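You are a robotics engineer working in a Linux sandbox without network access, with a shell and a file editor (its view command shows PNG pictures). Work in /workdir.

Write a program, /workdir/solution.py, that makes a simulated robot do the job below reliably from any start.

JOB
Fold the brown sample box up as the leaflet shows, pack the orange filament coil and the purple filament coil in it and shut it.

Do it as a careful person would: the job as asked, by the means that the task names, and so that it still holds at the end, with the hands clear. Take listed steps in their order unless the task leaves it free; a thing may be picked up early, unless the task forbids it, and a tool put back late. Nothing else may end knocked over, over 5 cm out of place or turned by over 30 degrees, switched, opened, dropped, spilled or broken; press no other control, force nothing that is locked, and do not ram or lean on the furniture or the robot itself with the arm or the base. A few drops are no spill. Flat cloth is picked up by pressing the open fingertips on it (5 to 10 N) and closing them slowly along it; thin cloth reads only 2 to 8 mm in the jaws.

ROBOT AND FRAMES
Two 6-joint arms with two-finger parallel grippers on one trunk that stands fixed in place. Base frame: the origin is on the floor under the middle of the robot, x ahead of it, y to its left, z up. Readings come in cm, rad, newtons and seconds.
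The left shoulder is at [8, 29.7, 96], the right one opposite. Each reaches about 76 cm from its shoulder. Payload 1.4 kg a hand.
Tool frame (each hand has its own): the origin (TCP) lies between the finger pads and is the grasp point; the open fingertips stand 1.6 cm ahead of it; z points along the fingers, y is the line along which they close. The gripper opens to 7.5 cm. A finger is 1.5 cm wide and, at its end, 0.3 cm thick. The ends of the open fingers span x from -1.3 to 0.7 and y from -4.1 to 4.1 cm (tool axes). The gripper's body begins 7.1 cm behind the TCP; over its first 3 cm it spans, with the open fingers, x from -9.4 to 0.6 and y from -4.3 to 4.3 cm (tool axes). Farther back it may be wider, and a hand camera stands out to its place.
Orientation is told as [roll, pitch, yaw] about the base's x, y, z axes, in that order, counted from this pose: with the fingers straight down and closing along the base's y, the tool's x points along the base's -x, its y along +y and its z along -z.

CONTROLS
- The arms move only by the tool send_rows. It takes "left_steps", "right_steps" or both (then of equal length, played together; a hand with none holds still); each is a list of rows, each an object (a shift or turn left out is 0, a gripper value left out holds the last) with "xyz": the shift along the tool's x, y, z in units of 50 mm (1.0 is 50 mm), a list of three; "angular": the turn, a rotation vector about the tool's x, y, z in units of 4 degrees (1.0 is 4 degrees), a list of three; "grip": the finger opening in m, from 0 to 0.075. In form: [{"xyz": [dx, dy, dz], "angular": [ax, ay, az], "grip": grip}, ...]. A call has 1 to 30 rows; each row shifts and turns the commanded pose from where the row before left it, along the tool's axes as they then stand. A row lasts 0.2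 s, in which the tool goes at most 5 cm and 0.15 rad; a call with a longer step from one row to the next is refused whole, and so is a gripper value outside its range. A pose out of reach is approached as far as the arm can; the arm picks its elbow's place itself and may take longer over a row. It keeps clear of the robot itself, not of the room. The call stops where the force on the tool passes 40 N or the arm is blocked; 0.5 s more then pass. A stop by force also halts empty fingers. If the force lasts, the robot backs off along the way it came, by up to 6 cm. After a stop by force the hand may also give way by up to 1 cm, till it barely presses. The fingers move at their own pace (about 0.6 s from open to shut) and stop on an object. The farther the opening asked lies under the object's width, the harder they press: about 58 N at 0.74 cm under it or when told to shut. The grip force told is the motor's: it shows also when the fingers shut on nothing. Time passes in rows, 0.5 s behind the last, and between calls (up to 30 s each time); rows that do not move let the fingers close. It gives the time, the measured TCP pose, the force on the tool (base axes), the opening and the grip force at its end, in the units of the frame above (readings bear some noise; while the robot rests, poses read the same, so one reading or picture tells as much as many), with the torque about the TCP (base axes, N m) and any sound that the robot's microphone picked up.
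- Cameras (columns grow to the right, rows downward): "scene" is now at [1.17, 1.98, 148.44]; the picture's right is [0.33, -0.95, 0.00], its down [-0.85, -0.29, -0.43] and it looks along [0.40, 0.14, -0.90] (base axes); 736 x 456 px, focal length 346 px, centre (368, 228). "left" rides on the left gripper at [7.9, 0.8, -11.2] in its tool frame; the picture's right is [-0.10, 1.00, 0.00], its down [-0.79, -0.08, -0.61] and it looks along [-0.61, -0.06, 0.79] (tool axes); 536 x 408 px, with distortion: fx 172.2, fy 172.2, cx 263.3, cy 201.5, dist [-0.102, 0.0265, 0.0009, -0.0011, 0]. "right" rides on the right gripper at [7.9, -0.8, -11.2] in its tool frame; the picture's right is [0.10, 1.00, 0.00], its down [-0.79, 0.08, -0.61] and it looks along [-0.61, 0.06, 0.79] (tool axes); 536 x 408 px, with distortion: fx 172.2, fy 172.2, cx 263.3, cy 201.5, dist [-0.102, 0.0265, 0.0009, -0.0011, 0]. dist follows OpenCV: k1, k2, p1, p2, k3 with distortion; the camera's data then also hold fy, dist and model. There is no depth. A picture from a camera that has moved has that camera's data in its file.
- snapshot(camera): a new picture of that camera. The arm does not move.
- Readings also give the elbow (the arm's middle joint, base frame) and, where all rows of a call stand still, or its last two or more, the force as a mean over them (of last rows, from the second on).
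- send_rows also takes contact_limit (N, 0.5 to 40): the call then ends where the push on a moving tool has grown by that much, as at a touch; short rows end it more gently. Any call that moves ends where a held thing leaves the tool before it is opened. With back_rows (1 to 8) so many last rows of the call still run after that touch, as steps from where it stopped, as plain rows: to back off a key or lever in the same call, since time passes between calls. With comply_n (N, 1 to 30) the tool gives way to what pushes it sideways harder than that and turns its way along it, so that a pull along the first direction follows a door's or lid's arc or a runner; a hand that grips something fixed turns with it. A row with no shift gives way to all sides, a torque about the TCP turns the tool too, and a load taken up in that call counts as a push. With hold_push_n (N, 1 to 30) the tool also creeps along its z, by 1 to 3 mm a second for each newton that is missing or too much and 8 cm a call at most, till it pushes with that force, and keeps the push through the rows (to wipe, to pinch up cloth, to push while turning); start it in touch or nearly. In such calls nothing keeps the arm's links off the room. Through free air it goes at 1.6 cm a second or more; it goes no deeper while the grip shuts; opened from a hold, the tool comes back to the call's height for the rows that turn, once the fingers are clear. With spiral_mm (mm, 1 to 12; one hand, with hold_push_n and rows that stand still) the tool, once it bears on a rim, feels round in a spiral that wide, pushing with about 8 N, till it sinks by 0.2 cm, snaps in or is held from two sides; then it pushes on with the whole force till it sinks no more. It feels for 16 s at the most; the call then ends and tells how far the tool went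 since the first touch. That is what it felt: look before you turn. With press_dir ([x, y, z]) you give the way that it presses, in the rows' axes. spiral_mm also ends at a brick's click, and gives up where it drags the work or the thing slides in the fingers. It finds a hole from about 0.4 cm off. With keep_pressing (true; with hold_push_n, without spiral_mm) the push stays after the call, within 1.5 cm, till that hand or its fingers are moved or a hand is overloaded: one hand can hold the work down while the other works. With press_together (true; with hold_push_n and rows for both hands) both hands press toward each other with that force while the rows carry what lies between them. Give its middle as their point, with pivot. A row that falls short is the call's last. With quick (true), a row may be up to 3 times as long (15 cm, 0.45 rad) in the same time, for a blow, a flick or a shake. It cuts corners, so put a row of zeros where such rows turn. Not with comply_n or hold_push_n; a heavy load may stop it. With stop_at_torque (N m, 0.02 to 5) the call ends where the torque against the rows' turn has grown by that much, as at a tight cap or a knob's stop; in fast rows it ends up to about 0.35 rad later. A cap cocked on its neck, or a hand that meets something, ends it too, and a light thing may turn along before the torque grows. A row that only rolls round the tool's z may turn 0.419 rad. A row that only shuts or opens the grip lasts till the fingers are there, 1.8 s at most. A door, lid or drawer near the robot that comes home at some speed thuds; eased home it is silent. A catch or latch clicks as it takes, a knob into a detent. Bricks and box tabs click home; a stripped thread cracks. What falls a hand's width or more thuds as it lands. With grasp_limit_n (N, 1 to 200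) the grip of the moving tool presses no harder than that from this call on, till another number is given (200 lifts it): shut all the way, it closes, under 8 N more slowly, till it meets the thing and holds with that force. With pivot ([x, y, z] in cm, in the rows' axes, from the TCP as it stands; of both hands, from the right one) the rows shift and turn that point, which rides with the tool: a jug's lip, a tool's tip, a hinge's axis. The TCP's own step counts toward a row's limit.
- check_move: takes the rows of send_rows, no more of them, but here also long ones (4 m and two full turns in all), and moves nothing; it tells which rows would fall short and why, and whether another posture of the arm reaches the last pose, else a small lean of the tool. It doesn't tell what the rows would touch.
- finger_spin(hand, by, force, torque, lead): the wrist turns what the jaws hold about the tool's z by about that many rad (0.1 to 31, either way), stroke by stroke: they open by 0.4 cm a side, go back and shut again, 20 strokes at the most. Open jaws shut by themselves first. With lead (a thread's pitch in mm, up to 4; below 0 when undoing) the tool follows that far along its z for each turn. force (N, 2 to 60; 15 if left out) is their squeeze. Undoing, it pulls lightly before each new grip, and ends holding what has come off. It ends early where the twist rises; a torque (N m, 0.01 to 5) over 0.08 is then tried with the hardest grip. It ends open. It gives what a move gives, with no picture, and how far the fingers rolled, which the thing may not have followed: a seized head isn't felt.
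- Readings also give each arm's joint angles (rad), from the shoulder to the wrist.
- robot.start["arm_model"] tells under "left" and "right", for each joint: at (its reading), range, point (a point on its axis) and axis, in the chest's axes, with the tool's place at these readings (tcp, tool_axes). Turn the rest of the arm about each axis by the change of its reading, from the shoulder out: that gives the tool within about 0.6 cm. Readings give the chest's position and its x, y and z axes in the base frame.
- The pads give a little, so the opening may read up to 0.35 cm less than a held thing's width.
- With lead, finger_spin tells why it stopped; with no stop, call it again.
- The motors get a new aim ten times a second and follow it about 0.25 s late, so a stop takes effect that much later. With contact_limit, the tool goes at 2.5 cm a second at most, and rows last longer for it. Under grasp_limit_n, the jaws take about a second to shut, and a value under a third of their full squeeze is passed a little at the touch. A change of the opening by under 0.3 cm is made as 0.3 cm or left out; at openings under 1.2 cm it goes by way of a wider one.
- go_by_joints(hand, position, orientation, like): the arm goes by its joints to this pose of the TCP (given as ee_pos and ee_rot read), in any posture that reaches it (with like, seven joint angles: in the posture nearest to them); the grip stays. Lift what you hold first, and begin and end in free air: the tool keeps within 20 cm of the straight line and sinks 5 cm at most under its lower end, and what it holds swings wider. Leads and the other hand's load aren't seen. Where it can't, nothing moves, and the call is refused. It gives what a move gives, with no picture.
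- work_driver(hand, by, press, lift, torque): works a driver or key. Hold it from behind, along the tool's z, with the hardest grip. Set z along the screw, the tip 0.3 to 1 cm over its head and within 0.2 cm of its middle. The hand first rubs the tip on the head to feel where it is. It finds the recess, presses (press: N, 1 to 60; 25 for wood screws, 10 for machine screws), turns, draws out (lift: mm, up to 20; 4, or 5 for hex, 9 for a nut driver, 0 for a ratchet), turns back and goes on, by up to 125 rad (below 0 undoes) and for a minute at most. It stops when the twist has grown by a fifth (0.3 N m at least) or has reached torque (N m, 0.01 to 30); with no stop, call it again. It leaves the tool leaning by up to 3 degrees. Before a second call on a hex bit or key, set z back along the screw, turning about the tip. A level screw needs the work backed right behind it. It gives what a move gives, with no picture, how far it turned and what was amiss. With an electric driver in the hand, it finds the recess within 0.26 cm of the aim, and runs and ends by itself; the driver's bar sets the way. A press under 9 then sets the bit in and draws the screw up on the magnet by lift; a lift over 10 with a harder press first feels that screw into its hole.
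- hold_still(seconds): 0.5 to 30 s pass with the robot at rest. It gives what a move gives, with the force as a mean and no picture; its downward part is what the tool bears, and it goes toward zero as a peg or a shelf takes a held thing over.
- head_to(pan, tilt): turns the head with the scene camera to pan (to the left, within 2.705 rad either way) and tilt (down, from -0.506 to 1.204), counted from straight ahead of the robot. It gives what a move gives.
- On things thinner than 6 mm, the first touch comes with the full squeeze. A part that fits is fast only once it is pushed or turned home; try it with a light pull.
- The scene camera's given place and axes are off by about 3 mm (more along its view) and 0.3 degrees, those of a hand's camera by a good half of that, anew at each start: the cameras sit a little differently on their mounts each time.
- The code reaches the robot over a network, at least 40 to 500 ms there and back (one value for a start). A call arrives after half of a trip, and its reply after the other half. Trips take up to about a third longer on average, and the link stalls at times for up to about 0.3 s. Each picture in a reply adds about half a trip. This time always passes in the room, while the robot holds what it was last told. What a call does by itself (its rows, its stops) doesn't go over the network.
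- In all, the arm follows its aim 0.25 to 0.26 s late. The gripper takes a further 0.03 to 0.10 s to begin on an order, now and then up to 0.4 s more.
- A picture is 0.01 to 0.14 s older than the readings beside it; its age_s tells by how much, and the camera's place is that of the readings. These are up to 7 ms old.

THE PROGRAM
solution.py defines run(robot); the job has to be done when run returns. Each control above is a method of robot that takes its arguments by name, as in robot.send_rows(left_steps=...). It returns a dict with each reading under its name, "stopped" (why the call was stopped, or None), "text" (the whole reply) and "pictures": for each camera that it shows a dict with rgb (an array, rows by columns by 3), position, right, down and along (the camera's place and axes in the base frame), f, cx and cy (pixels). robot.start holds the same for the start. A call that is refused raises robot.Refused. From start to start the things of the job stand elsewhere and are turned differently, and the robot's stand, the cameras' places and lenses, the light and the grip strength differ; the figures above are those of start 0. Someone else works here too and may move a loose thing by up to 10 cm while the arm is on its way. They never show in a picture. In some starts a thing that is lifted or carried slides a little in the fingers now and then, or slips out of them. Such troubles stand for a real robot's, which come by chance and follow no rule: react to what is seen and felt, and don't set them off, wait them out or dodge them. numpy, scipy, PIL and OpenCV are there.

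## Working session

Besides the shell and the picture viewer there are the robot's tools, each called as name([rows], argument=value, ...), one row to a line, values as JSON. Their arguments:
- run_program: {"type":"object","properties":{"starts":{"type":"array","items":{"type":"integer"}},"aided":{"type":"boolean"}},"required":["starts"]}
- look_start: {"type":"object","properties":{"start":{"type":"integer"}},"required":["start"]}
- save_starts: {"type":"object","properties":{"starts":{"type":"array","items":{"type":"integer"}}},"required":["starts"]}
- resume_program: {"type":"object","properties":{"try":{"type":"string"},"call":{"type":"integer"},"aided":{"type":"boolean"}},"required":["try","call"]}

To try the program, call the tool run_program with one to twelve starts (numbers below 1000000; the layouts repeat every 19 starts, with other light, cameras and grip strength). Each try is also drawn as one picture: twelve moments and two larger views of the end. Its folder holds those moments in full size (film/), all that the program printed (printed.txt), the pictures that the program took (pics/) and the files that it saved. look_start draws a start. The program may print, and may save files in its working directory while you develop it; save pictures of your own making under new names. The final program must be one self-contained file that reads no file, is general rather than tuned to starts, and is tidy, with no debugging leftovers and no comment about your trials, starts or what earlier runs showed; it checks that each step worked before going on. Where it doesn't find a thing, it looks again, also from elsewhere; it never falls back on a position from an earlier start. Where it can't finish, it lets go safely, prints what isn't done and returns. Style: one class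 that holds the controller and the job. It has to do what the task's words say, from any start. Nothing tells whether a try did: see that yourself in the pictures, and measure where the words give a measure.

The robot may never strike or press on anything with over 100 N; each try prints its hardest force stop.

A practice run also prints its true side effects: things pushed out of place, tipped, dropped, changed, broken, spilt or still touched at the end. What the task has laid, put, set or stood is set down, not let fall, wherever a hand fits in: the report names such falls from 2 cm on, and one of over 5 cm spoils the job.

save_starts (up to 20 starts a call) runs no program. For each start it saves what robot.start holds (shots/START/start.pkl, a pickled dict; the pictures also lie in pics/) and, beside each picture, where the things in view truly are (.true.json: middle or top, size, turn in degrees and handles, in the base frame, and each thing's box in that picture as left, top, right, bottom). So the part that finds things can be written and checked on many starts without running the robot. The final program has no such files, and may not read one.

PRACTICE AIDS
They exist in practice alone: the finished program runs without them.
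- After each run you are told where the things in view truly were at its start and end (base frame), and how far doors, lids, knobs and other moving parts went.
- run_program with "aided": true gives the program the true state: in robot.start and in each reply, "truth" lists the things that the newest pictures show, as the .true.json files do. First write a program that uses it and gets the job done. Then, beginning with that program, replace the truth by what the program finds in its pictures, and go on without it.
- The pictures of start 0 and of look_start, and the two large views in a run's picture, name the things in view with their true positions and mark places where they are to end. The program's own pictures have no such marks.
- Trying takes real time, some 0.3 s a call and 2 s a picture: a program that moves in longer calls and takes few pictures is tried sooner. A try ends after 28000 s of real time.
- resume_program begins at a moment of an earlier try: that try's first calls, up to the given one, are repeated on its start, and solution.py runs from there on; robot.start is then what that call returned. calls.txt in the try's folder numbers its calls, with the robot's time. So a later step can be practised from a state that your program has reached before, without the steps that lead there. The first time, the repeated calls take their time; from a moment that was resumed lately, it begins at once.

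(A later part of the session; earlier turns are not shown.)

```bash
cd /workdir && cat src/c_job.py
```

```text
    def look(self, camera="left"):
        return self.see(camera)

    # ---- raising a panel from the table ----

    def jaws(self, name, inner, roll, gap, grip=None, press=0.0, step=None, even=False):
        """The jaws across a crease: the inner fingertip so far out and up from it, the outer one raised by roll."""
        crease = CREASES[name]
        outward = np.append(polar(1, crease.bearing), 0)
        aside = -np.sign(lean(crease.yaw)[:, 1] @ outward) * gap / 2
        point = self.at(np.append(crease.place, inner[1]) + inner[0] * outward, lean(crease.yaw, crease.bearing, roll),
                        gap if grip is None else grip, aside, (0, 0, -press), step)
        return point._replace(aside=0.0) if even else point

    def most_roll(self, name, inner, gap):
        joints = self.aim["left"]
        for roll in range(15, CREASES[name].roll + 1, 5):
            joints, miss = self.solve("left", *self.jaws(name, inner, roll + 2, gap)[:2], joints)
            if miss > 0.3:
                return max(roll - 5, 15)
        return roll

    def review(self, name, angle, spread, shift=0.4):
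        """Look at a panel that has just been let go."""
        if self.unsure["left"]:
            self.anchor("left")
        self.expect(name, angle, spread)
        self.loosen(shift, 2 * shift)
        self.look()

    def pry(self, name, press):
        """Pinch the panel between its crease and its edge and roll the hand, so that it stays up a little."""
        out, up = polar(CREASES[name].width, self.fold(name))
        gap, most = min(out + 1.9, 7.5), min(self.most_roll(name, (0, CARD), out), 45)
        inner, level = out + 0.55 - gap, -2.3
        landed = self.jaws(name, (inner, CARD), level, gap, press=11, even=True)
        self.move(left=[self.jaws(name, (inner, 1.4 + up), level, gap), self.jaws(name, (inner, CARD), level, gap, step=0.5)])
        self.move(left=[landed] + [landed._replace(grip=grip, step=99) for grip in steps(gap, out - 0.2, 0.45)]
                  + [self.jaws(name, (-0.3, CARD), roll, out + 0.1, out - (0.5 if roll < 24 else 0.8),
                               min(press, 11 + 2 * (roll + 3)), 99)
                     for roll in np.r_[level + 1, level + 1, level + 1, steps(level + 1, 16, 3.2), steps(16, most, 5)]], sliding=True)
        outward = yawed(self.state[2] + CREASES[name].bearing)[:, 0]
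        roll = np.degrees(np.arcsin(self.aimed("left")[1][:, 2] @ outward))
        self.move(left=[self.jaws(name, (-0.3, 0.6), roll, 7.5), self.jaws(name, (-0.5, 4), 0.7 * roll, 7.5),
                        self.jaws(name, (-1, 5.5), -2, 7.5)])
        self.review(name, self.fold(name) + 10, 8)

    def clamp(self, name):
        """Shut the jaws on the raised panel's edge, which stands it upright; gives the radius of the fingertips."""
        width, start = CREASES[name].width, self.fold(name)
        out, up = polar(width, start)
        depth = min(up - 0.1, 2.4)
        path = [self.jaws(name, (out - 6, up + 1.5), 0, 7.5), self.jaws(name, (out - 6, up - depth + 0.3), 0, 7.5, step=1)]
        for angle in np.arange(start, 89, 8):
            edge, gap = polar(width, angle), depth / np.tan(np.radians(angle)) + CARD
            gap = min(gap, out + CARD)
            path.append(self.jaws(name, (edge[0] + 0.15 - gap, edge[1] - depth + 0.15), 0, gap, press=3, step=99))
        path.append(self.jaws(name, (-0.15, width - depth + 0.15), 0, CARD, 0, 3))
        self.move(left=path)
        self.tips('clamped')
        return width - depth

    def clamped(self, name, radius, angle, grip=0.0):
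        return self.jaws(name, polar(radius, angle) + polar(CARD / 2, angle + 90) + [0, CARD / 2], angle - 90, CARD, grip, 3, 99)

    def bend(self, name, radius, angle):
        """Lay the clamped panel over as far as the wrist can follow, and let it go where it comes to rest."""
        angle = min(angle, 90 + self.most_roll(name, polar(radius, 135), CARD))
        self.move(left=[self.clamped(name, radius, a) for a in steps(90, angle, 5)])
        self.tips('clamp rolled')
        self.now = self.robot.hold_still(seconds=2)
        rest = 0.6 * angle - 5
        out, up = polar(CREASES[name].width, rest)
        self.move(left=[self.clamped(name, radius, a) for a in steps(angle, min(rest + 10, 90), 7)]
                  + [self.jaws(name, (out - 5, up - 1.5), 0, 7.5, step=1), self.jaws(name, (out - 5, up + 1.5), 0, 7.5)])
        self.review(name, rest, 10, 0.7)

    def press_over(self, name, angle, seconds=2, press=22):
        """With one fingertip holding the box down behind the crease, lay the panel over with the other."""
        width, start = CREASES[name].width, self.fold(name)
        out, up = polar(width, start)
        behind = min(6.7 - out, width + 0.8)
        roll = min(self.most_roll(name, (-behind, CARD), 4), 35)
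        radius = min(behind * np.sin(np.radians(roll)), width - 1.2)

        def pressing(angle):
            span = polar(radius, angle) + polar(CARD / 2, angle - 90) + [behind, -0.3]
            return self.jaws(name, (-behind, 0.45), np.degrees(np.arctan2(span[1], span[0])), np.hypot(*span),
                             press=press, step=99, even=True)

        path = [self.jaws(name, (-behind, up + 1.5), 2, 7.5), self.jaws(name, (-behind, CARD), 2, 7.5, step=1.2),
                self.jaws(name, (-behind, CARD), 2, 7.5, press=press)]
        shut = behind * np.cos(np.radians(roll)) + CARD
        path += [self.jaws(name, (-behind, CARD + 0.15 * part), 2 + part * (roll - 2), 7.5 + part ** 2 * (shut - 7.5),
                           press=press, step=99) for part in steps(0, 1, 0.11)]
        self.move(left=path)
        self.tips(f'anchored behind {behind:.1f} roll {roll} radius {radius:.1f}')
        self.move(left=[pressing(a) for a in steps(90 + roll, angle, 5)])
        self.tips('pressed')
        self.now = self.robot.hold_still(seconds=seconds)
        rest = 0.6 * angle - 4
        out, up = polar(width, rest)
        self.move(left=[self.jaws(name, (-behind, CARD), 15, 7.5, press=15, step=1),
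                        self.jaws(name, (-behind, CARD), 2, 7.5, step=1), self.jaws(name, (-behind, up + 1.5), 2, 7.5)])
        self.review(name, rest - 4, 10, 0.7)

    def carry(self, hand, place):
        """Slide the box, which that hand holds, to this x, y and yaw."""
        tip, rotation = self.local(self.aimed(hand)[0]), yawed(-self.state[2]) @ self.aimed(hand)[1]
        self.state[BOX] = place
        self.move(1.5, **{hand: [self.at(tip + rotation[:, 2] * TIP, rotation)]})
        self.loosen(0.5, 1.5)

    def drag_box(self, place, hands):
        """Press the fingertips on the flat blank and slide it to this x, y and yaw; turning it takes both hands."""
        start, u, v = self.state[BOX].copy(), np.clip(40 - self.state[0], -5, 5), 11 if len(hands) > 1 else 5
        if len(hands) == 1:
            place = np.r_[place[:2], start[2]]

        def pressing(height, press=0.0, step=None):
            return {hand: self.on_floor(hand, u, v, height, press, step) for hand in hands}

        def through(*stages):
            self.move(**{hand: [stage[hand] for stage in stages] for hand in hands})

        self.swing(**pressing(8))
        for hand in hands:
            self.see(hand)
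        through(pressing(2), pressing(CARD, step=0.7), pressing(CARD, 9))
        stages = [pressing(CARD, 9, 1.5)]
        for part in steps(0, 1, 1 / max(np.linalg.norm((place - start) * [1, 1, 0.2]), 1)):
            self.state[BOX] = start + part * (place - start)
            stages.append({hand: point._replace(push=point.push + 4.2 * unit(point.position - stages[-1][hand].position))
                           for hand, point in pressing(CARD, 9, 1.5).items()})
        through(*stages[1:])
        through(pressing(CARD), pressing(8))
        self.loosen(1, 3)
        self.see("left")

    def raise_panel(self, name, rest, place=None):
        self.swing(left=self.jaws(name, (-1, 9), -2, 7.5))
        self.move(left=[self.jaws(name, (-1, 4), -2, 7.5)])
        self.look()
        presses = 0
        for attempt in range(10):
            if self.fold(name) > rest - 4 or presses == 2:
                break
            try:
                if self.fold(name) < 22:
                    self.pry(name, 17)
                elif self.fold(name) < 48:
                    radius = self.clamp(name)
                    if place is not None:
                        self.carry("left", place)
                    self.bend(name, radius, min(130, (rest + 5) / 0.6))
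                else:
                    self.press_over(name, min((rest + 4) / 0.6 + 10, 178))
                    presses += 1
            except Halted:
                self.back_off("left", 7.5)
                self.review(name, self.fold(name) + 10, 12, 0.8)
        self.move(left=[self.jaws(name, (-3, 9), 0, 7.5)])

    def lay_side(self, side):
        """While the right hand holds the box down, lay a side wall over onto the floor, so that it springs back upright."""
        name = ("side", side)
        out = polar(5.8, self.fold(name))[0]

        def touching(out, up, inward=0.0, down=0.0, step=None):
            return self.at((side * (7.65 + out), 4, up), lean(-90, -90, 18), 0, 0.0, (-side * inward, 0, -down), step)

        self.swing(left=touching(out + 2, 10))
        self.hold_floor("right", -3 * side, 4)
        force, inside = 3.0, -3.7
        self.move(left=[touching(out + 2, 4), touching(out + 0.4, 4, step=0.8), touching(0.4, 4, 1.5, step=0.7),
                        touching(-1.5, 3.6, force, step=0.6), touching(inside, 3.1, force, 1, 0.5)])
        for _ in range(4):
            short = side * self.tip("left")[0] - 7.65 - inside
            if short < 0.4:
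                break
            force += min(1.2 * short, 1.5)
            self.move(left=[touching(inside, 3.1, force, 1)])
        self.move(left=[touching(inside - 0.5, 2.2, 0.8 * force, 7, 0.3), touching(inside - 0.8, 1.2, 0.5 * force, 14, 0.3)])
        self.now = self.robot.hold_still(seconds=1.5)
        self.move(left=[touching(inside - 0.5, 2.2, step=1), touching(-2.5, 3.8), touching(1.5, 4.5), touching(1.5, 10)])
        self.leave_floor("right", -3 * side, 4)
        for end in (-1, 1):
            self.expect(("ear", side, end), -30, 14)
        self.review(name, 88, 6, 0.5)

    # ---- the ears ----

    def on_ear(self, ear, angle, height, grip, press=0.0, step=None):
        """The jaws across an ear that stands at this angle, the fingertips so far up its side wall."""
        _, side, end = ear
        rotation, shift = panel_frames({("side", side): min(self.fold(("side", side)) + 5, 90), ear: angle})[ear]
        x, z = np.array([0, side * end, 0]), np.array([-side, 0, 0])
        tip = rotation @ [side * (7.65 + height), end * (7.82 + (3.4 if side < 0 else 4.4)), 0] + shift
        tool = np.array([x, np.cross(z, x), z]).T @ about([0, 1, 0], -20 * (side > 0))
        return self.at(tip, rotation @ tool, grip, 0.0, (0, 0, -press), step)

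    def fold_ear(self, hand, ear, angle, press):
        start, height = max(self.fold(ear), -10), 3.9
        gap = min(3.5 + 0.12 * (start - self.fold(ear)), 7.5)
        self.swing(**{hand: self.on_ear(ear, start, 9, gap)})
        self.see(hand)
        self.move(**{hand: [self.on_ear(ear, start, 6.5, gap), self.on_ear(ear, start, height, gap, step=1),
                            self.on_ear(ear, start, height, 0.3), self.on_ear(ear, start, height, 0, 4)]})
        self.move(**{hand: [self.on_ear(ear, a, height, 0, np.interp(a, [0, 70], [4, press]), 99)
                            for a in steps(start, angle, 6)]})
        self.now = self.robot.hold_still(seconds=2)
        rest = 0.6 * angle - 5
        self.move(**{hand: [self.on_ear(ear, a, height, 0, press, 99) for a in steps(angle, rest, 7)]
                     + [self.on_ear(ear, rest, height, 3), self.on_ear(ear, rest, 9, 3)]})
        self.expect(ear, rest - 5, 8)
        self.expect(("side", ear[1]), self.fold(("side", ear[1])), 3)
        self.loosen(0.7, 3)
        self.see(hand)

    def shift_box(self, place):
        """Take the box by the top of a side wall and slide it to this x, y and yaw."""
        name = ("side", 1 if self.state[0] + place[0] < 72 else -1)
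        out, up = polar(5.8, self.fold(name))

        def across(out, up, grip, step=None):
            return self.at((name[1] * (7.65 + out), 1.5, up), lean(-90), grip, step=step)

        self.swing(left=across(out, 9, 4))
        self.see("left")
        self.move(left=[across(out, 6.5, 4), across(out - 0.3, 4.2, 4, 1.2), across(0.2, 4.2, 0.3), across(0, 4.2, 0)])
        self.carry("left", place)
        self.move(left=[across(0.3, 4.2, 3.5), across(0.8, 9, 4)])
        self.loosen(0.5, 1.5)
        self.see("left")

    # ---- the front wall ----

    def on_floor(self, hand, u, v, height, press=0.0, step=None):
        """The shut fingertips over the box's floor, so far from its middle towards that hand, leaning away from the other."""
        side = 1 if hand == "left" else -1
        return self.at((u, side * v, height), lean(0, -90 * side, 28) @ about([0, 1, 0], -15), 0, 0.0, (0, 0, -press), step)

    def hold_floor(self, hand, u=1, v=2.5):
        self.swing(**{hand: self.on_floor(hand, u, v + 1.5, 10)})
        self.see(hand)
        self.move(**{hand: [self.on_floor(hand, u, v, 2), self.on_floor(hand, u, v, CARD, step=0.7),
                            self.on_floor(hand, u, v, CARD, 4)]})
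        for press in (17, 12, 9) if hand == "left" else (8, 7, 6):
            with suppress(Halted):
                return self.move(**{hand: [self.on_floor(hand, u, v, CARD, press)]})

    def leave_floor(self, hand, u=1, v=2.5):
        self.move(**{hand: [self.on_floor(hand, u, v, CARD), self.on_floor(hand, u, v + 1.5, 10), self.on_floor(hand, u, v + 27, 14)]})

    def crease_top(self, squeeze=30, most=55):
        """Pry up the narrow top of the front wall: one fingertip holds the wall down, the other drags the top up."""
        up = polar(5.7, self.fold("inner"))[1]

        def anchored(behind, roll, gap, press=0.0, step=99, height=CARD, grip=None):
            return self.jaws("inner", (-0.6 - behind, height), roll, gap, grip, press, step, True)

        self.move(left=[anchored(1.6, 0, 7.5, step=2.5, height=up + 1.5), anchored(1.6, 0, 7.5, step=1), anchored(1.6, 0, 7.5, 15, 1)]
                  + [anchored(1.6, np.interp(gap, [3, 5.5, 7.5], [0, 10, 0]), gap, 15) for gap in steps(7.5, 2.8, 0.5)], sliding=True)
        self.move(left=[anchored(1.6, 0, 2.2, 18, grip=0)] * 4
                  + [anchored(np.interp(roll, [5, 25], [1.6, 0.2]), roll, np.interp(roll, [5, 25], [2.1, 0.6]), 18, grip=0)
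                     for roll in steps(0, most, 4)], sliding=True, grasp_limit_n=squeeze)
        self.tips('rolled')
        self.now = self.robot.hold_still(seconds=2)
        self.move(left=[anchored(0.2, 30, 0.6, 10, 1, grip=0), anchored(0.5, 5, 3, step=1.5, height=1), anchored(1, 0, 5, step=2.5, height=8)],
                  sliding=True, grasp_limit_n=200)
        self.expect("top", 35, 4)
        self.review("inner", 42, 8, 1)

    def deepen_top(self):
        """Clamp the top together with the inner wall, right down at its crease, and lay both over."""
        def across(middle, roll, gap, press=0.0, step=99, height=CARD, grip=None):
            return self.jaws("inner", (middle - 0.6 - gap / 2, height), roll, gap, grip, press, step, True)

        self.move(left=[across(0.7, 0, 4, step=2.5, height=8), across(0.5, 0, 4, step=1.5, height=1.5),
                        across(0.3, 0, 4, step=0.7), across(0.3, 0, 4, 12, 1)]
                  + [across(0.3, 0, gap, 12) for gap in (3, 2, 1.2)] + [across(0.3, 0, 0.8, 12, grip=0)] * 5, sliding=True)
        self.move(left=[across(np.interp(roll, [0, 30], [0.3, 0.1]), roll, np.interp(roll, [0, 30], [0.8, 0.5]), 16, grip=0)
                        for roll in steps(0, 58, 3)], sliding=True)
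        self.now = self.robot.hold_still(seconds=2)
        self.move(left=[across(0.1, 30, 0.5, 8, 1, grip=0), across(0.3, 5, 4, step=1.5, height=1),
                        across(0.5, 0, 5, step=2.5, height=8)], sliding=True)
        self.expect("top", 62, 4)
        self.review("inner", 36, 8, 1)

    def on_inner(self, front, roll, radius, grip, lift=0.0, step=None):
        """The jaws across the inner wall, which stands on the front wall's end and leans by roll towards the lid."""
        out, up = polar(5.81, front) + polar(0.68, front + self.fold("top")) + polar(radius, 90 + roll)
        return self.at((-1, -8.15 - out, CARD / 2 + up), lean(0, -90, roll) @ about([0, 1, 0], -12), grip,
                       0.0, (0, 0, lift), step)

    def lift_front(self):
        """Lift the front wall by the inner wall, so that it stays up a little."""
        start = self.fold("top") + self.fold("inner") - 90
        self.move(right=[self.on_inner(0, start, 7.5, 4.5), self.on_inner(0, start, 3.6, 4.5, step=1.2),
                         self.on_inner(0, start, 3.6, 0.3), self.on_inner(0, start, 3.6, 0)])
        self.tips('clamped','right')
        self.move(right=[self.on_inner(a, np.interp(a, [0, 56], [start, 18]), 3.6, 0, 3, 99) for a in steps(0, 56, 4)])
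        self.now = self.robot.hold_still(seconds=1.5)
        self.move(right=[self.on_inner(a, np.interp(a, [28, 56], [3, 16]), 3.6, 0, 0, 99) for a in steps(56, 28, 6)]
                  + [self.on_inner(27, 3, 3.6, 4.5), self.on_inner(27, 3, 8, 4.5)])

    def straddle(self, outer, span, grip=None, push=(0, 0), step=None):
        """One fingertip outside the front wall at (v, w), the other so far from it towards the lid and up."""
        gap = np.hypot(*span)
        rotation = lean(0, 90, np.degrees(np.arctan2(span[1], span[0]))) @ about([0, 1, 0], -10)
        return self.at((0, *outer), rotation, gap if grip is None else grip, -gap / 2, (0, *push), step)._replace(aside=0.0)

    def on_front(self, angle, radius, span, force):
        outer = [-8.15, CARD / 2] + polar(radius, 180 - angle) + polar(CARD / 2, 270 - angle)
        return self.straddle(outer, span, None, polar(force, 90 - angle), 0.6)

    def lock_front(self):
        shut = polar(CARD, 55)
        self.swing(right=self.straddle((-20, 9), shut))
        self.move(right=[self.straddle((-17, 1.3), shut), self.straddle((-12.6, 1.5), shut, step=0.8)]
                  + [self.on_front(angle, 3.9, shut, force) for angle, force in ((35, 2), (55, 3), (72, 4), (88, 4))])
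        self.now = self.robot.hold_still(seconds=1)
        self.move(right=[self.straddle((-13.5, 3.2), shut), self.straddle((-13.5, 3.2), polar(7.5, 58))])
        self.move(right=[self.on_front(angle, 4.4, polar(7.5, roll), force) for angle, roll, force in ((50, 55, 1), (70, 52, 3), (90, 45, 4))])
        for outer, inner, push in ((4.5, 7.3, (4, 0)), (4.4, 6, (2, -6)), (4, 5, (1, -9)), (3.6, 4, (0, -9)), (2.6, 2.6, (0, -9))):
            self.move(right=[self.straddle((-8.3, outer), (3.1, inner - outer), None, push, 0.4)], sliding=True)
        self.move(right=[self.straddle((-8.3, 1), (gap, 0), None, (0, -8), 0.4) for gap in (2.6, 2.2, 1.8, 1.4, 1)], sliding=True)
        self.move(right=[self.straddle((-8.3, 1), (1, 0), 0, (0, -8))] * 3, sliding=True, grasp_limit_n=12)
        self.now = self.robot.hold_still(seconds=1)
        self.p(self.now['right_finger_gap'], self.now['right_grip_force'], self.truth_text())
        self.move(right=[self.straddle((-9.3, 1.5), (3, 0))], grasp_limit_n=200)
        self.move(right=[self.straddle((-9.3, 9), (3, 0))])

    # ---- the back wall and the lid ----

    def on_flap(self, back, roll, radius, grip, step=None):
        """The jaws across the flap while the back wall and the lid stand at this angle."""
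        out, up = polar(21.14, back) + polar(radius, 90 + roll)
        return self.at((0, 8.15 + out, CARD / 2 + up), lean(0, 90, roll) @ about([0, 1, 0], -15), grip, step=step)

    def behind_lid(self, radius, angle, roll, step=None):
        out, up = polar(radius, angle)
        return self.at((0, 8.15 + out, CARD / 2 + up), lean(0, -90, roll) @ about([0, 1, 0], -15), 0, step=step)

    def raise_back(self):
        start = self.fold("flap") - 90
        self.swing(left=self.on_flap(0, start, 9, 4.5))
        self.see("left")
        self.hold_floor("right")
        start = self.fold("flap") - 90
        self.move(left=[self.on_flap(0, start, 6.5, 4.5), self.on_flap(0, start, 3, 4.5, 1.2), self.on_flap(0, start, 3, 0.3),
                        self.on_flap(0, start, 3, 0)])
        self.move(left=[self.on_flap(a, min(start + a, start + 0.75 * a + 3), 3, 0, 99) for a in steps(0, 55, 3)])
        self.now = self.robot.hold_still(seconds=1)
        self.move(left=[self.on_flap(a, start + 0.75 * a + 3, 3, 0, 99) for a in steps(55, 27, 4)]
                  + [self.on_flap(26, start + 24, 3, 4.5), self.on_flap(26, start + 24, 8, 4.5), self.on_flap(35, 0, 12, 4.5)])
        self.expect("back", 26, 5)
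        self.expect("lid", 0, 2)
        self.expect("flap", self.fold("flap"), 5)
        self.see("left")
        back = self.fold("back")
        self.move(left=[self.behind_lid(29, back + 8, 20), self.behind_lid(26, back - 9, 50), self.behind_lid(19, back - 8, 50)])
        self.move(left=[self.behind_lid(np.interp(a, [25, 60], [19, 16]), a, 50, 99) for a in steps(back - 8, 98, 4)])
        self.now = self.robot.hold_still(seconds=2)
        self.move(left=[self.behind_lid(16, 60, 50), self.behind_lid(22, 35, 50), self.behind_lid(28, 35, 40)])
        self.leave_floor("right")
        self.expect("back", 48, 6)
        self.expect("lid", 3, 5)
        self.see("right")

    def closing(self, angle, push, radius=4.5):
        """One fingertip holds the back wall upright; the other has laid the lid over by this angle."""
        span = [-0.3, 1.37] + polar(radius, 90 + angle) + polar(CARD / 2, angle)
        gap = np.hypot(*span)
        return self.at((0, 8.45, 4.6), lean(0, -90, np.degrees(np.arctan2(span[1], -span[0]))), gap, gap / 2, (0, *push),
                       0.5)._replace(aside=0.0)

    def close_lid(self):
        block = lean(0, 90, 35)
        self.swing(right=self.at((0, -13, 9), block, 0))
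        self.see("right")
        self.move(right=[self.at((0, -10.5, 3.5), block), self.at((0, -8.7, 3.5), block, step=0.7)])
        behind = lean(0, -90, 62)
        self.move(left=[self.at((0, 24, 5), behind, 0), self.at((0, 15, 2.6), behind), self.at((0, 12, 3), behind)])
        for outer, gap, push in (((10.3, 4), 3, 3), ((8.9, 4.6), 5.5, 3)):
            self.move(left=[self.at((0, *outer), behind, gap, gap / 2, (0, -push, 0), 0.8)])
        for angle, push in ((15, (-4, -1)), (30, (-4, -2)), (45, (-4, -4)), (60, (-4, -6)), (75, (-4, -8)), (90, (-4, -12))):
            self.move(left=[self.closing(angle, push)])
        self.move(right=[self.at((0, -11, 5), block), self.at((0, -11, 9), block), self.at((0, -5.5, 9), block)])
        self.move(right=[self.at((0, -5.5, 6.1), block, step=0.6)])
        self.move(right=[self.at((0, -5.5, 6.1), block, push=(0, 0, -15))])
        self.now = self.robot.hold_still(seconds=5)
        self.move(left=[self.closing(80, (0, 0))._replace(grip=7.5), self.at((0, 12, 13), lean(0, -90, 25))])
        self.move(right=[self.at((0, -5.5, 6.1), block), self.at((0, -5.5, 8), block, step=0.5)])
        self.move(right=[self.at((0, -14, 14), block)])
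```

```bash
cd /workdir && cat src/dev.py exp.py tr.py
```

```text
# ================= development harness =================
import pickle, time, sys, os, traceback
np.set_printoptions(precision=2, suppress=True, linewidth=220)
TN={'front wall':'front','wall top':'top','inner wall':'inner','back wall':'back','lid':'lid','lid flap':'flap','left side':('side',-1),'right side':('side',1),'left lid wing':('wing',-1),'right lid wing':('wing',1),'left back ear':('ear',-1,1),'right back ear':('ear',1,1),'left front ear':('ear',-1,-1),'right front ear':('ear',1,-1)}
def short(n):
    if isinstance(n,str): return n
    return {'side':'S','wing':'W','ear':'E'}[n[0]]+'nf'[n[1]>0]+('FB'[n[2]>0] if len(n)>2 else '')
def vec(v,n=1): return '('+','.join('0' if abs(x)<.5*10.**-n else f'{x:.{n}f}' for x in v)+')'
def true_box(truth):
    now={t['name']:t for t in truth}
    if 'brown sample box' not in now: return None
    b=now['brown sample box']; c=np.array(b['centre']); num=0
    for nm,p in(('lid',None),('front wall',(0,-8.15)),('back wall',(0,8.15)),('left side',(-7.65,0)),('right side',(7.65,0))):
        t=now.get('brown sample box '+nm)
        if t and p: d=np.array(t['pivot'])-c; num+=complex(d[0],d[1])*complex(p[0],-p[1])
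    yaw=np.degrees(np.angle(num)) if abs(num)>100 else b['yaw']
    return np.array([c[0],c[1],yaw]),b['tilt'],c[2]
RESUME=None
START=int((re.findall(r'start(\d+)',os.getcwd()) or [0])[-1])
class Spy:
    def __init__(s,robot,dev): s._r=robot; s._d=dev; s.start=robot.start; s.Refused=robot.Refused
    def __getattr__(s,name):
        def call(**kw):
            d=s._d
            if name=='snapshot': d.mark()
            r=getattr(s._r,name)(**kw); d.got(name,kw,r); return r
        return call
class Dev(BoxPacker):
    verbose=True; use_truth=False
    def __init__(s,robot):
        s.log=[]; s.T={}; s.tb=None; s.n=0; s.out=open('trace.txt','w',buffering=1); s.fits=[]; s.seen_now=set()
        spy=Spy(robot,s)
        if RESUME:
            log=pickle.load(open(f'/workdir/runs/{RESUME[0]}/log.pkl','rb')); spy.start={**log[0]['reply'],**robot.start}; spy.start['chest position']=log[0]['reply']['chest position']
        BoxPacker.__init__(s,spy); s.got('start',{},spy.start); s.n=0
        if RESUME: s.restore(log,RESUME[1]); s.p('RESUMED',RESUME,'ee diff',[vec(np.subtract(robot.start[h+'_ee_pos'],s.now[h+'_ee_pos']),2) for h in HANDS if h+'_ee_pos' in robot.start]); s.got('start',{},robot.start)
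    def mark(s): pass
    def got(s,name,kw,r):
        if name not in('snapshot','check_move','start'): s.n+=1
        elif name=='snapshot': s.n+=1
        s.log.append(dict(call=name,n=s.n,kw=kw,reply=r,state=s.state.copy(),cov=s.cov.copy(),aim=dict(s.aim),sent=dict(s.sent),lead=dict(s.lead),grip=dict(s.grip),push=dict(s.push),bias=dict(s.bias),extra={k:pickle.loads(pickle.dumps(getattr(s,k))) for k in getattr(s,'KEEP',()) if hasattr(s,k)}))
        if 'truth' in r:
            s.seen_now=set()
            for t in r['truth']:
                k=TN.get(t['name'][17:],t['name']); s.T[k]=t; s.seen_now.add(k)
            s.tb=true_box(r['truth']) or s.tb
        for l in r.get('text','').split('\n'):
            if l and not l.startswith(('left_','right_','left joints','right joints','clock','chest','head','taken','stops so far')): s.p('   TEXT',l.replace('out of reach, approached as far as the arm can','OOR').replace('the commanded pose is now the measured one','CMD=MEAS')[:260])
    def p(s,*a): print(*a,file=s.out)
    def truth_text(s):
        if s.tb is None: return ''
        return ' '.join(f"{short(k)}={s.T[k]['now']:.0f}{'' if k in s.seen_now else '?'}" for k in NAMES if k in s.T and abs(s.T[k]['now'])>2.5)+f" | box{vec(s.tb[0])}"+(f" tilt{s.tb[1]}" if s.tb[1] else '')
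    def play(s,plans,**kw):
        miss=max(r.miss for rows in plans.values() for r in rows)
        try: BoxPacker.play(s,plans,**kw); ok=None
        except Halted as e: ok=e
        t=f"#{s.n} t={s.now['clock']:.0f} "
        for h in plans:
            p,R=s.aimed(h); F=np.array(s.now[h+'_contact_force'])@yawed(s.state[2]); a=plans[h][-1].aside; q=s.local(p+R@[0,a,TIP])
            t+=f"{h[0].upper()}{vec(q)} d{vec(s.tip(h,a)-q)} F{vec(F,0)} g{s.now[h+'_finger_gap']:.1f} "
        s.p(t+(f'MISS {miss:.1f} ' if miss>.3 else '')+s.truth_text())
        if ok: raise ok
    def track(s,name,cam,*a,**k):
        t0=time.process_time(); before=s.state.copy(); s.fit=None; sh=BoxPacker.track(s,name,cam,*a,**k)
        s.p(f"#{s.n} see {name} share {sh:.2f} ({time.process_time()-t0:.1f}s) est",' '.join(f"{short(k)}={a:.0f}" for k,a in zip(NAMES,s.state[FOLDS]) if abs(a)>1.5),vec(s.state[:3]),'TRUE',s.truth_text())
        if s.fit is not None: cv2.imwrite(f'fit_{s.n:03d}_{name}.jpg',draw_fit(s.fit),[1,92])
        return sh
    def take_truth(s,folds=True):
        s.state[BOX]=s.tb[0]; s.cov[BOX,:]=0; s.cov[:,BOX]=0; s.cov[BOX,BOX]=np.diag([.05,.05,.3])**2
        for k in NAMES:
            if folds and k in s.seen_now: s.expect(k,s.T[k]['now'],.5)
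    def look(s,*a,**k):
        r=BoxPacker.look(s,*a,**k)
        if s.use_truth: s.take_truth()
        return r
    def tips(s,tag,hand='left'):
        g=s.now[hand+'_finger_gap']; sh=0; s.p('     ',tag,vec(s.tip(hand,-g/2)-sh),vec(s.tip(hand,g/2)-sh),'grip',s.now[hand+'_grip_force'],'T',vec(np.array(s.now[hand+'_wrist_torque'])@yawed(s.state[2]),2))
    def probe(s,tag,hand='left'):
        """true tool pose by one picture, estimate untouched"""
        keep=s.state.copy(),s.cov.copy(); s.loosen(.5,1); s.cov[ERRORS[hand],:]=0; s.cov[:,ERRORS[hand]]=0
        cam=s.picture(hand); model=s.corrected(hand,cam,np.r_[s.state,np.zeros(6)])[0]; p,R=s.pose(hand)
        sh=BoxPacker.track(s,hand,cam,8); c=s.fit[0]; D=c.axes@model.axes.T; R2=D@R; p2=c.position+D@(p-model.position)
        st=s.state; s.state=s.fit[1][:SIZE]; g=s.now[hand+'_finger_gap']
        tips=[s.local(p2+R2@[0,a*g/2,TIP]) for a in(-1,1)]; Y=yawed(s.state[2])
        s.state,s.cov=keep
        s.p(f"      probe {tag} sh {sh:.2f} rot-model{vec(np.degrees(rotvec(D))@Y)} rot-aim{vec(np.degrees(rotvec(R2@s.aimed(hand)[1].T))@Y)} tips{vec(tips[0],2)}{vec(tips[1],2)} grip {s.now[hand+'_grip_force']} T{vec(np.array(s.now[hand+'_wrist_torque'])@Y,2)}")
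    def restore(s,log,n):
        i=max(i for i,e in enumerate(log) if e['n']==n); e=log[min(i+1,len(log)-1)]
        s.arms=log[0]['arms']; s.state,s.cov=e['state'],e['cov']; e=log[i]; s.aim,s.sent,s.lead,s.grip,s.push,s.bias=e['aim'],e['sent'],e['lead'],e['grip'],e['push'],e['bias']
        for k,v in e['extra'].items(): setattr(s,k,v)
        for e in log[:i+1]:
            if 'clock' in e['reply']: s.now=e['reply']
            for t in e['reply'].get('truth',[]): s.T[TN.get(t['name'][17:],t['name'])]=t
        s.unsure={h:False for h in HANDS}; s.n=n; s.log=[dict(e,reply={**e['reply'],'pictures':{}}) for e in log[:i+1]]; s.tb=true_box(list(s.T.values()))
    def save(s):
        s.log[0]['arms']=s.arms; pickle.dump(s.log,open('log.pkl','wb'))
def draw_fit(fit,sc=1.5):
    cam,state,e,off,w=fit
    im=cv2.resize(cam.rgb[...,::-1],None,fx=sc,fy=sc,interpolation=cv2.INTER_CUBIC)
    for p,n,o,k in zip(e.pixel,e.normal,off,w):
        cv2.circle(im,tuple(((p+.5)*sc).astype(int).tolist()),1,(0,255,0) if k>.4 else (0,0,255),-1)
    return im
def run(robot):
    d=Dev(robot)
    try: experiment(d)
    except Exception: d.p(traceback.format_exc()); print('EXCEPTION')
    finally: d.save()
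EDGE={0:21,2:30,5:30,8:30,10:30,17:30,9:25,13:35,14:35,15:35}
def calib(d):
    for k in range(2):
        d.swing(left=d.at((-3,12+3*k,10-4*k),lean(-10-40*k,-30,15+20*k),0)); d.see('left')
def experiment(d):
    X=max(38,EDGE.get(START%19,0)+8.5)
    flap,wing={12:(100,90),31:(82,90)}.get(START,(100,92))
    d.use_truth=True
    d.take_truth(); d.swing(right=d.above(28,-35,20,lean(0),0)); calib(d)
    d.swing(left=d.at((0,16,14),lean(0),0))
    for k in range(2):
        d.swing(right=d.at((-3,-22-3*k,14-3*k),lean(30+30*k,60,30+10*k),7.5)); d.see('right')
    for k in range(3):
        if abs(d.state[2])<3 and np.hypot(d.state[0]-X,d.state[1]-16)<1.5: break
        d.drag_box(np.array([X,16,0]),HANDS); d.take_truth()
    d.swing(right=d.above(32,-25,14,lean(0),0))
    d.raise_panel('inner',26)
    for k in range(2):
        if d.fold('inner')<33: d.pry('inner',17)
    d.crease_top(30,55)
    for k in range({31:2,13:1,16:1}[START]): d.deepen_top()
    for side in (-1,1):
        d.raise_panel(('side',side),62)
        for k in range(3):
            if d.fold(('side',side))<87: d.lay_side(side)
    for ear in (('ear',1,1),('ear',-1,1),('ear',-1,-1)): d.fold_ear('left',ear,148,9)
    d.shift_box((X,9,0))
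    d.swing(left=d.at((0,16,14),lean(0),0))
    d.fold_ear('right',('ear',1,-1),148,9)
    d.swing(right=d.on_inner(0,0,10,4.5)); d.look('right')
    d.hold_floor('left'); d.lift_front()
    d.expect('front',27,6); d.expect('inner',d.fold('inner'),5); d.look('right')
    d.lock_front(); d.leave_floor('left')
    if d.T['front']['now']<85: return
    for k in ('front','top','inner',('side',1),('side',-1),('ear',1,-1),('ear',-1,-1)): d.expect(k,d.T[k]['now'],2)
    d.look('right'); d.swing(right=d.at((0,-20,14),lean(0),0))
    d.raise_panel('flap',flap)
    d.raise_panel(('wing',-1),wing)
    d.raise_panel(('wing',1),wing)
    d.shift_box((X,9,0))
    d.raise_back()
    d.close_lid()
    d.now=d.robot.hold_still(seconds=3); d.see('scene')
import sys,re,glob
# tr.py run from_call to_call [-s: keep see lines in full] ; prints only truth values that changed
run=sys.argv[1]; a=int(sys.argv[2]) if len(sys.argv)>2 else 0; b=int(sys.argv[3]) if len(sys.argv)>3 else 9999
flags=sys.argv[4] if len(sys.argv)>4 else ''
d=[p for p in sorted(glob.glob(f'/workdir/runs/{run}*')) if p.endswith(run)] or sorted(glob.glob(f'/workdir/runs/{run}*'))
last={}; box=None; n=0
for l in open(d[0]+'/trace.txt'):
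    l=l.rstrip(); m=re.match(r'#(\d+)',l)
    if m: n=int(m[1])
    def vals(t): return {k:int(v) for k,v,q in re.findall(r'([A-Za-z]+)=(-?\d+)(\??)',t) if k!='t'}
    if '| box' in l:
        head,bx=l.split('| box'); 
        if 'TRUE' in head: head,tt=head.split('TRUE')
        else:
            mm=re.search(r' (?!t=)[A-Za-z]+=-?\d',head); tt=head[mm.start():] if mm else ''; head=head[:mm.start()] if mm else head
        tv=vals(tt); ch=' '.join(f'{k}={tv.get(k,0)}' for k in {**last,**tv} if abs(tv.get(k,0)-last.get(k,0))>2)
        for k in {**last,**tv}:
            if abs(tv.get(k,0)-last.get(k,0))>2: last[k]=tv.get(k,0)
        p=[float(x) for x in re.findall(r'-?[\d.]+',bx)[:3]]; bt=''
        if box is None or max(abs(p[0]-box[0]),abs(p[1]-box[1]),abs(p[2]-box[2])/4)>.35 or 'tilt' in bx: box=p; bt=' box'+bx
        if ' see ' in head:
            ev=vals(head); e=[float(x) for x in re.findall(r'-?[\d.]+',head[head.rindex('('):])]
            sh=re.search(r'see (\w+) share ([\d.]+)',head)
            bad=' '.join(f'{k}:{ev.get(k,0)}/{tv.get(k,0)}' for k in {**ev,**tv} if abs(ev.get(k,0)-tv.get(k,0))>4)
            l=f'#{n} see {sh[1][0]} {sh[2]} err({e[0]-p[0]:.1f},{e[1]-p[1]:.1f},{e[2]-p[2]:.1f}) {bad} {ch}{bt}'
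            if 's' in flags and not bad: continue
        else: l=re.sub(r' t=\d+','',head).rstrip()+' '+ch+bt
    elif l.startswith('      ') and 't' in flags: continue
    if a<=n<=b: print(l.strip()[:200])
```

```bash
cd /workdir && ls runs | tail -12; python3 tr.py 044_start31 60 135 ts
```

```text
041_start13
041_start16
041_start31
042_start13
042_start16
042_start31
043_start13
043_start16
043_start31
044_start13
044_start16
044_start31
#60 L(-7.3,3.0,0.3) d(0.3,-0.2,-0.5) F(-6,1,21) g4.9 Sn=71
#61 L(-6.7,3.0,5.5) d(-0.4,0.2,0) F(3,-1,0) g7.5 Sn=33 box(38.1,18.7,1.3)
#63 L(-7.5,3.0,3.5) d(-0.7,0.1,0.1) F(-4,0,5) g0.7 Sn=80
#64 L(-6.2,3.0,3.2) d(0,0.1,-0.1) F(-4,1,2) g0.2 Sn=111 EnF=-16
#66 L(-5.4,3.0,6.6) d(0,-0.1,0.1) F(-1,0,-3) g7.5 top=54 Sn=61 EnF=-5
#67 see l 0.68 err(-0.1,0.0,-0.1) EnF:0/-5
#68 L(-4.7,3.0,9.0) d(0.1,-0.2,0.1) F(-1,0,-2) g7.5
#69 L(-12.5,4.1,10.0) d(0.3,-0.1,0) F(4,-1,1) g0.0
#70 R(2.8,-5.8,9.8) d(-0.3,0.4,0.1) F(-6,-5,0) g0.0
#72 R(3.0,-4.0,0.3) d(-0.2,0.1,0) F(1,1,5) g0.0
#73 R(3.0,-4.0,0.3) d(-0.4,-0.1,-0.3) F(0,1,9) g0.0
#74 L(-4.0,4.0,3.1) d(-0.4,0,0.3) F(-9,-1,6) g0.0 top=49 inner=48 Sn=140 EnF=-10 EnB=-9
#75 L(-3.2,4.0,1.2) d(-0.5,0.1,0.6) F(-2,-2,26) g0.0 Sn=161 EnF=-74 EnB=-74
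#77 L(-9.2,4.0,10.0) d(-0.1,-0.2,0) F(0,1,-2) g0.0 Sn=91 EnF=-41 EnB=-41
#78 R(3.0,-31.0,14.0) d(-0.3,-0.3,-0.2) F(6,2,0) g0.0
#79 see l 0.64 err(0.0,0.0,-0.2) top:54/49 EnB:-3/-41 EnF:0/-41
#80 L(10.5,2.9,8.8) d(-0.6,0.3,0) F(-7,3,0) g7.5
#81 L(6.7,3.0,4.0) d(-0.6,0.3,0.1) F(-1,0,1) g7.5
#83 L(6.5,3.0,0.3) d(0.2,0.1,0.2) F(0,1,4) g7.5
#84 L(7.3,3.0,0.3) d(-0.9,0.4,-0.6) F(-1,0,23) g5.4 Sf=48
#85 L(6.7,3.0,5.5) d(-0.2,0.2,0) F(-7,1,0) g7.5 Sf=19
#87 L(6.3,3.0,0.3) d(0.3,0,0.2) F(-1,0,5) g7.5
#88 L(7.3,3.0,0.3) d(-0.9,0.3,-0.5) F(0,1,22) g4.9 Sf=68
#89 L(6.7,3.0,5.5) d(0.5,0,0) F(-6,0,-0) g7.5 Sf=32
#91 L(7.5,3.0,3.5) d(0.4,-0.2,0) F(6,1,4) g0.2 Sf=90 box(38.5,18.8,-0.4)
#92 L(6.2,3.0,3.2) d(-0.1,0,0) F(3,0,3) g0.2 Sf=111
#94 L(5.4,3.0,6.6) d(-0.4,0.2,-0.4) F(0,0,-2) g7.5 Sf=61 box(38.9,18.5,0)
#96 L(4.6,3.0,9.0) d(-0.4,0.2,-0.4) F(0,0,-2) g7.5
#97 L(12.4,4.1,10.0) d(-0.4,0.6,0.1) F(-10,0,0) g0.0
#98 R(-3.1,-5.5,10.0) d(-0.2,0.1,0.1) F(-5,-5,1) g0.0
#100 R(-3.0,-4.0,0.3) d(0,-0.1,0) F(2,2,5) g0.0
#101 R(-3.0,-4.0,0.3) d(-0.2,-0.2,-0.2) F(3,3,9) g0.0
#102 L(3.9,4.0,3.1) d(0.6,0.1,0.3) F(9,1,2) g0.0 Sf=135
#103 L(3.9,4.0,3.1) d(0.4,0.2,0.3) F(5,0,2) g0.0 EfF=-3 EfB=-3
#104 L(3.1,4.0,1.2) d(2.9,0.8,0) F(4,0,13) g0.0 EfF=-6 EfB=-6
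#106 L(9.1,4.0,10.0) d(-0.3,0.2,-0.3) F(1,0,-2) g0.0 Sf=78 EfF=0 EfB=0
#107 R(-3.0,-31.0,14.0) d(-0.1,-0.1,-0.2) F(5,2,0) g0.0
#108 see l 0.57 err(0.4,0.0,-0.5) Sf:84/78 EfF:9/0
#109 L(10.8,4.0,10.0) d(-0.7,0.2,0) F(-6,-1,0) g0.0
#110 R(-3.1,-5.5,10.0) d(-0.1,0.3,0.1) F(-4,-5,1) g0.0
#112 R(-3.0,-4.0,0.3) d(-0.1,-0.1,0) F(1,0,6) g0.0
#113 R(-3.0,-4.0,0.3) d(-0.3,-0.2,-0.2) F(1,1,9) g0.0
#114 L(3.9,4.0,3.1) d(0.6,0.1,0.3) F(8,0,1) g0.0 Sf=136 EfF=-3
#115 L(3.9,4.0,3.1) d(0.3,0.1,0.4) F(9,1,1) g0.0 EfB=-4
#116 L(3.1,4.0,1.2) d(3.0,0.7,-0.1) F(5,-1,12) g0.0 EfF=-6 box(38.6,18.5,1.6)
#118 L(9.1,4.0,10.0) d(-0.2,0.2,-0.2) F(0,0,-2) g0.0 Sf=81 EfF=0 EfB=0
#119 R(-3.0,-31.0,14.0) d(0,-0.2,0) F(5,2,-0) g0.0
#120 see l 0.59 err(0.2,0.0,-0.3) EfF:9/0
#121 L(10.6,4.0,10.0) d(-0.6,0.2,-0.1) F(-7,0,-2) g0.0
#122 R(-3.1,-5.5,10.0) d(-0.1,0.2,0.1) F(-5,-5,0) g0.0
#124 R(-3.0,-4.0,0.3) d(-0.1,-0.2,0) F(-1,-1,7) g0.0
#125 R(-3.0,-4.0,0.3) d(-0.2,-0.4,-0.2) F(-1,0,10) g0.0
#126 L(3.9,4.0,3.1) d(0.6,0.1,0.4) F(9,1,2) g0.0 Sf=136 EfF=-3 EfB=-3
#127 L(3.9,4.0,3.1) d(0.3,0,0.4) F(9,1,2) g0.0 EfF=-6 EfB=-6
#128 L(3.1,4.0,1.2) d(0.7,0.2,1.1) F(1,1,23) g0.0 Sf=149 EfF=-33 EfB=-33
#130 L(9.1,4.0,10.0) d(-0.3,0.1,-0.2) F(0,0,-2) g0.0 Sf=91 EfF=-38 EfB=-38
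#131 R(-3.0,-31.0,14.0) d(-0.3,-0.3,-0.2) F(5,2,0) g0.0
#132 see l 0.60 err(0.0,-0.1,-0.1) EfF:7/-38 EfB:-4/-38
#133 L(8.5,12.2,9.1) d(-0.6,0.1,0.2) F(0,-1,2) g6.9
#135 L(8.4,12.2,4.1) d(0.3,0.2,-0.2) F(0,0,6) g0.2 EfB=-12 box(38.7,18.0,3.6)
```

View /workdir/start0/pics/000_scene.png

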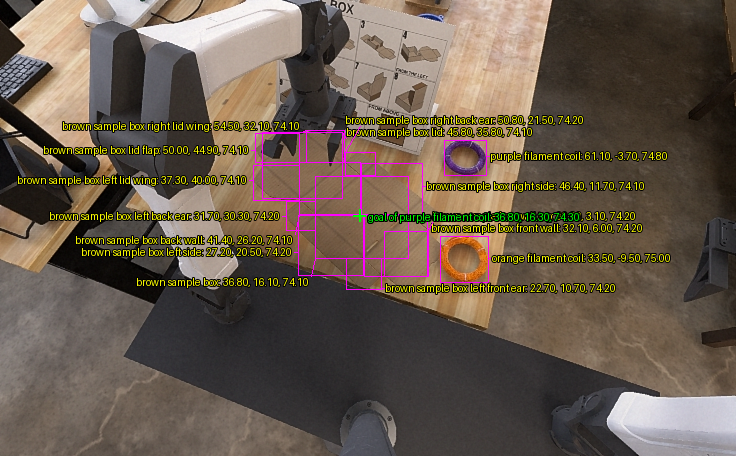

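```bash
cd /workdir && python3 tr.py 044_start31 133 160 ts; echo ------; python3 tr.py 044_start16 118 150 ts
```

```text
#133 L(8.5,12.2,9.1) d(-0.6,0.1,0.2) F(0,-1,2) g6.9
#135 L(8.4,12.2,4.1) d(0.3,0.2,-0.2) F(0,0,6) g0.2 EfB=-12 box(38.7,18.0,3.6)
#136 L(5.3,4.1,4.1) d(-0.4,-0.4,-0.3) F(-4,0,8) g0.2 EfB=143
#138 L(3.3,8.3,9.1) d(-0.1,0.1,-0.1) F(0,-1,-3) g3.0 EfB=79
#140 L(-8.0,11.2,9.2) d(-0.6,0.1,-0.1) F(3,0,-1) g7.2
#142 L(-8.2,11.2,4.1) d(-0.2,0.3,-0.4) F(-2,0,7) g0.2 EnB=-12 box(38.7,17.5,3.4)
#143 L(-5.8,4.9,4.1) d(0.3,-0.8,-0.3) F(4,-3,9) g0.2 EnB=144 box(38.5,17.4,2.2) tilt2
#145 L(-4.3,8.2,9.1) d(-0.3,0.1,-0.2) F(0,1,-2) g3.0 EnB=73
#147 L(-8.2,-11.2,9.1) d(-0.7,0.2,-0.2) F(-4,4,0) g7.2
#149 L(-8.2,-11.2,4.1) d(-0.1,-0.3,-0.3) F(1,1,6) g0.2 top=45 EnF=-11
#150 L(-5.8,-4.9,4.1) d(3.1,1.8,0.6) F(8,-7,14) g1.4 inner=61 Sn=41 EnF=38 EnB=82 EfB=107 front=16 back=-3 box(24.5,22.7,94.7) tilt2
#152 L(-4.3,-8.2,9.1) d(-0.6,0.2,-0.3) F(1,1,-2) g3.0 inner=53 Sn=70 EnF=6 EfB=81 front=3 back=0 box(29.5,25.1,57.2) tilt1
#153 see l 0.28 err(8.7,-7.6,-55.4) inner:48/53 Sn:89/70 EnF:79/6  box(29.5,25.1,57.2) tilt1
#154 L(-7.8,1.5,9.0) d(-0.2,-0.2,-0.4) F(4,-3,-1) g4.0  box(29.5,25.1,57.2) tilt1
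#155 see l 0.38 err(8.7,-7.6,-55.4) inner:48/53 Sn:89/70 EnF:79/6  box(29.5,25.1,57.2) tilt1
#156 L(-7.7,1.5,4.2) d(-0.2,-0.1,-0.4) F(-1,0,0) g0.0  box(29.5,25.1,57.2) tilt1
#157 L(-7.7,1.5,4.2) d(-0.5,0.2,-0.1) F(-3,4,1) g0.0  box(30.2,20.8,52.6) tilt2
#158 L(-8.5,1.5,9.0) d(0,-0.2,0) F(0,1,-2) g4.0  box(28.9,20.4,48.8) tilt1
#159 see l 0.23 err(9.1,-11.4,-48.8) inner:48/53 Sn:89/70 EnF:79/6  box(28.9,20.4,48.8) tilt1
#160 L(0,16.0,14.0) d(-0.5,0.1,-0.2) F(-7,0,-1) g0.0  box(28.9,20.4,48.8) tilt1
------
#118 L(6.2,3.0,3.2) d(-0.2,0.1,0.5) F(1,-1,7) g0.4 Sf=107 EfF=-10
#120 L(5.4,3.0,6.6) d(-0.6,0.3,-0.3) F(-1,1,-3) g7.5 Sf=55 EfF=0
#122 L(4.2,3.0,0.4) d(-0.7,0,-0.5) F(6,2,16) g3.0 Sf=115
#123 L(5.5,3.0,1.2) d(-0.6,0,-0.5) F(5,0,13) g2.9 Sf=112
#125 L(4.3,3.0,6.9) d(-0.1,0.3,-0.1) F(0,0,-2) g7.5 Sf=63
#127 L(4.7,3.0,9.0) d(0.1,0.1,0) F(-3,0,-0) g7.5
#128 L(12.3,4.1,10.0) d(-0.4,0.6,0) F(-9,0,0) g0.0
#130 R(-3.1,-5.6,10.0) d(0,0,-0.2) F(-4,-5,0) g0.0
#132 R(-3.0,-4.0,0.3) d(0.2,0.1,0.4) F(1,1,6) g0.0
#133 R(-3.0,-4.0,0.3) d(-0.1,-0.2,0.1) F(1,1,9) g0.0
#134 L(3.9,4.0,3.1) d(0.5,0.1,0.2) F(8,1,2) g0.0 Sf=135 box(37.3,17.4,0.7)
#135 L(3.9,4.0,3.1) d(0.3,0,0.3) F(5,1,2) g0.0 EfF=-3 EfB=-3
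#136 L(3.1,4.0,1.2) d(2.8,0.1,-0.2) F(6,0,12) g0.0
#138 L(9.1,4.0,10.0) d(-0.1,0.3,0) F(-1,0,-3) g0.0 Sf=78 EfF=0 EfB=0
#139 R(-3.0,-31.0,14.0) d(0.2,0,-0.2) F(4,3,0) g0.0
#140 see l 0.53 err(0.4,0.0,-0.4) Sf:87/78 EfF:-25/0 EfB:-6/0
#141 L(10.8,4.0,10.0) d(-0.4,0.2,0) F(-6,2,0) g0.0
#142 R(-3.1,-5.5,10.0) d(0,0.4,0.1) F(-4,-6,0) g0.0
#144 R(-3.0,-4.0,0.3) d(0.1,-0.1,0.4) F(0,-2,6) g0.0
#145 R(-3.0,-4.0,0.3) d(-0.2,-0.3,0.1) F(0,1,10) g0.0
#146 L(3.9,4.0,3.1) d(0.5,-0.1,0.4) F(8,1,2) g0.0 Sf=136
#147 L(3.9,4.0,3.1) d(0.3,-0.2,0.4) F(8,0,3) g0.0 EfF=-5 EfB=-5
#148 L(3.1,4.0,1.2) d(2.6,0.2,0) F(5,1,13) g0.0 EfF=-8 EfB=-8
#150 L(9.1,4.0,10.0) d(0,0,-0.2) F(-1,-1,-1) g0.0 Sf=81 EfF=0 EfB=0
```

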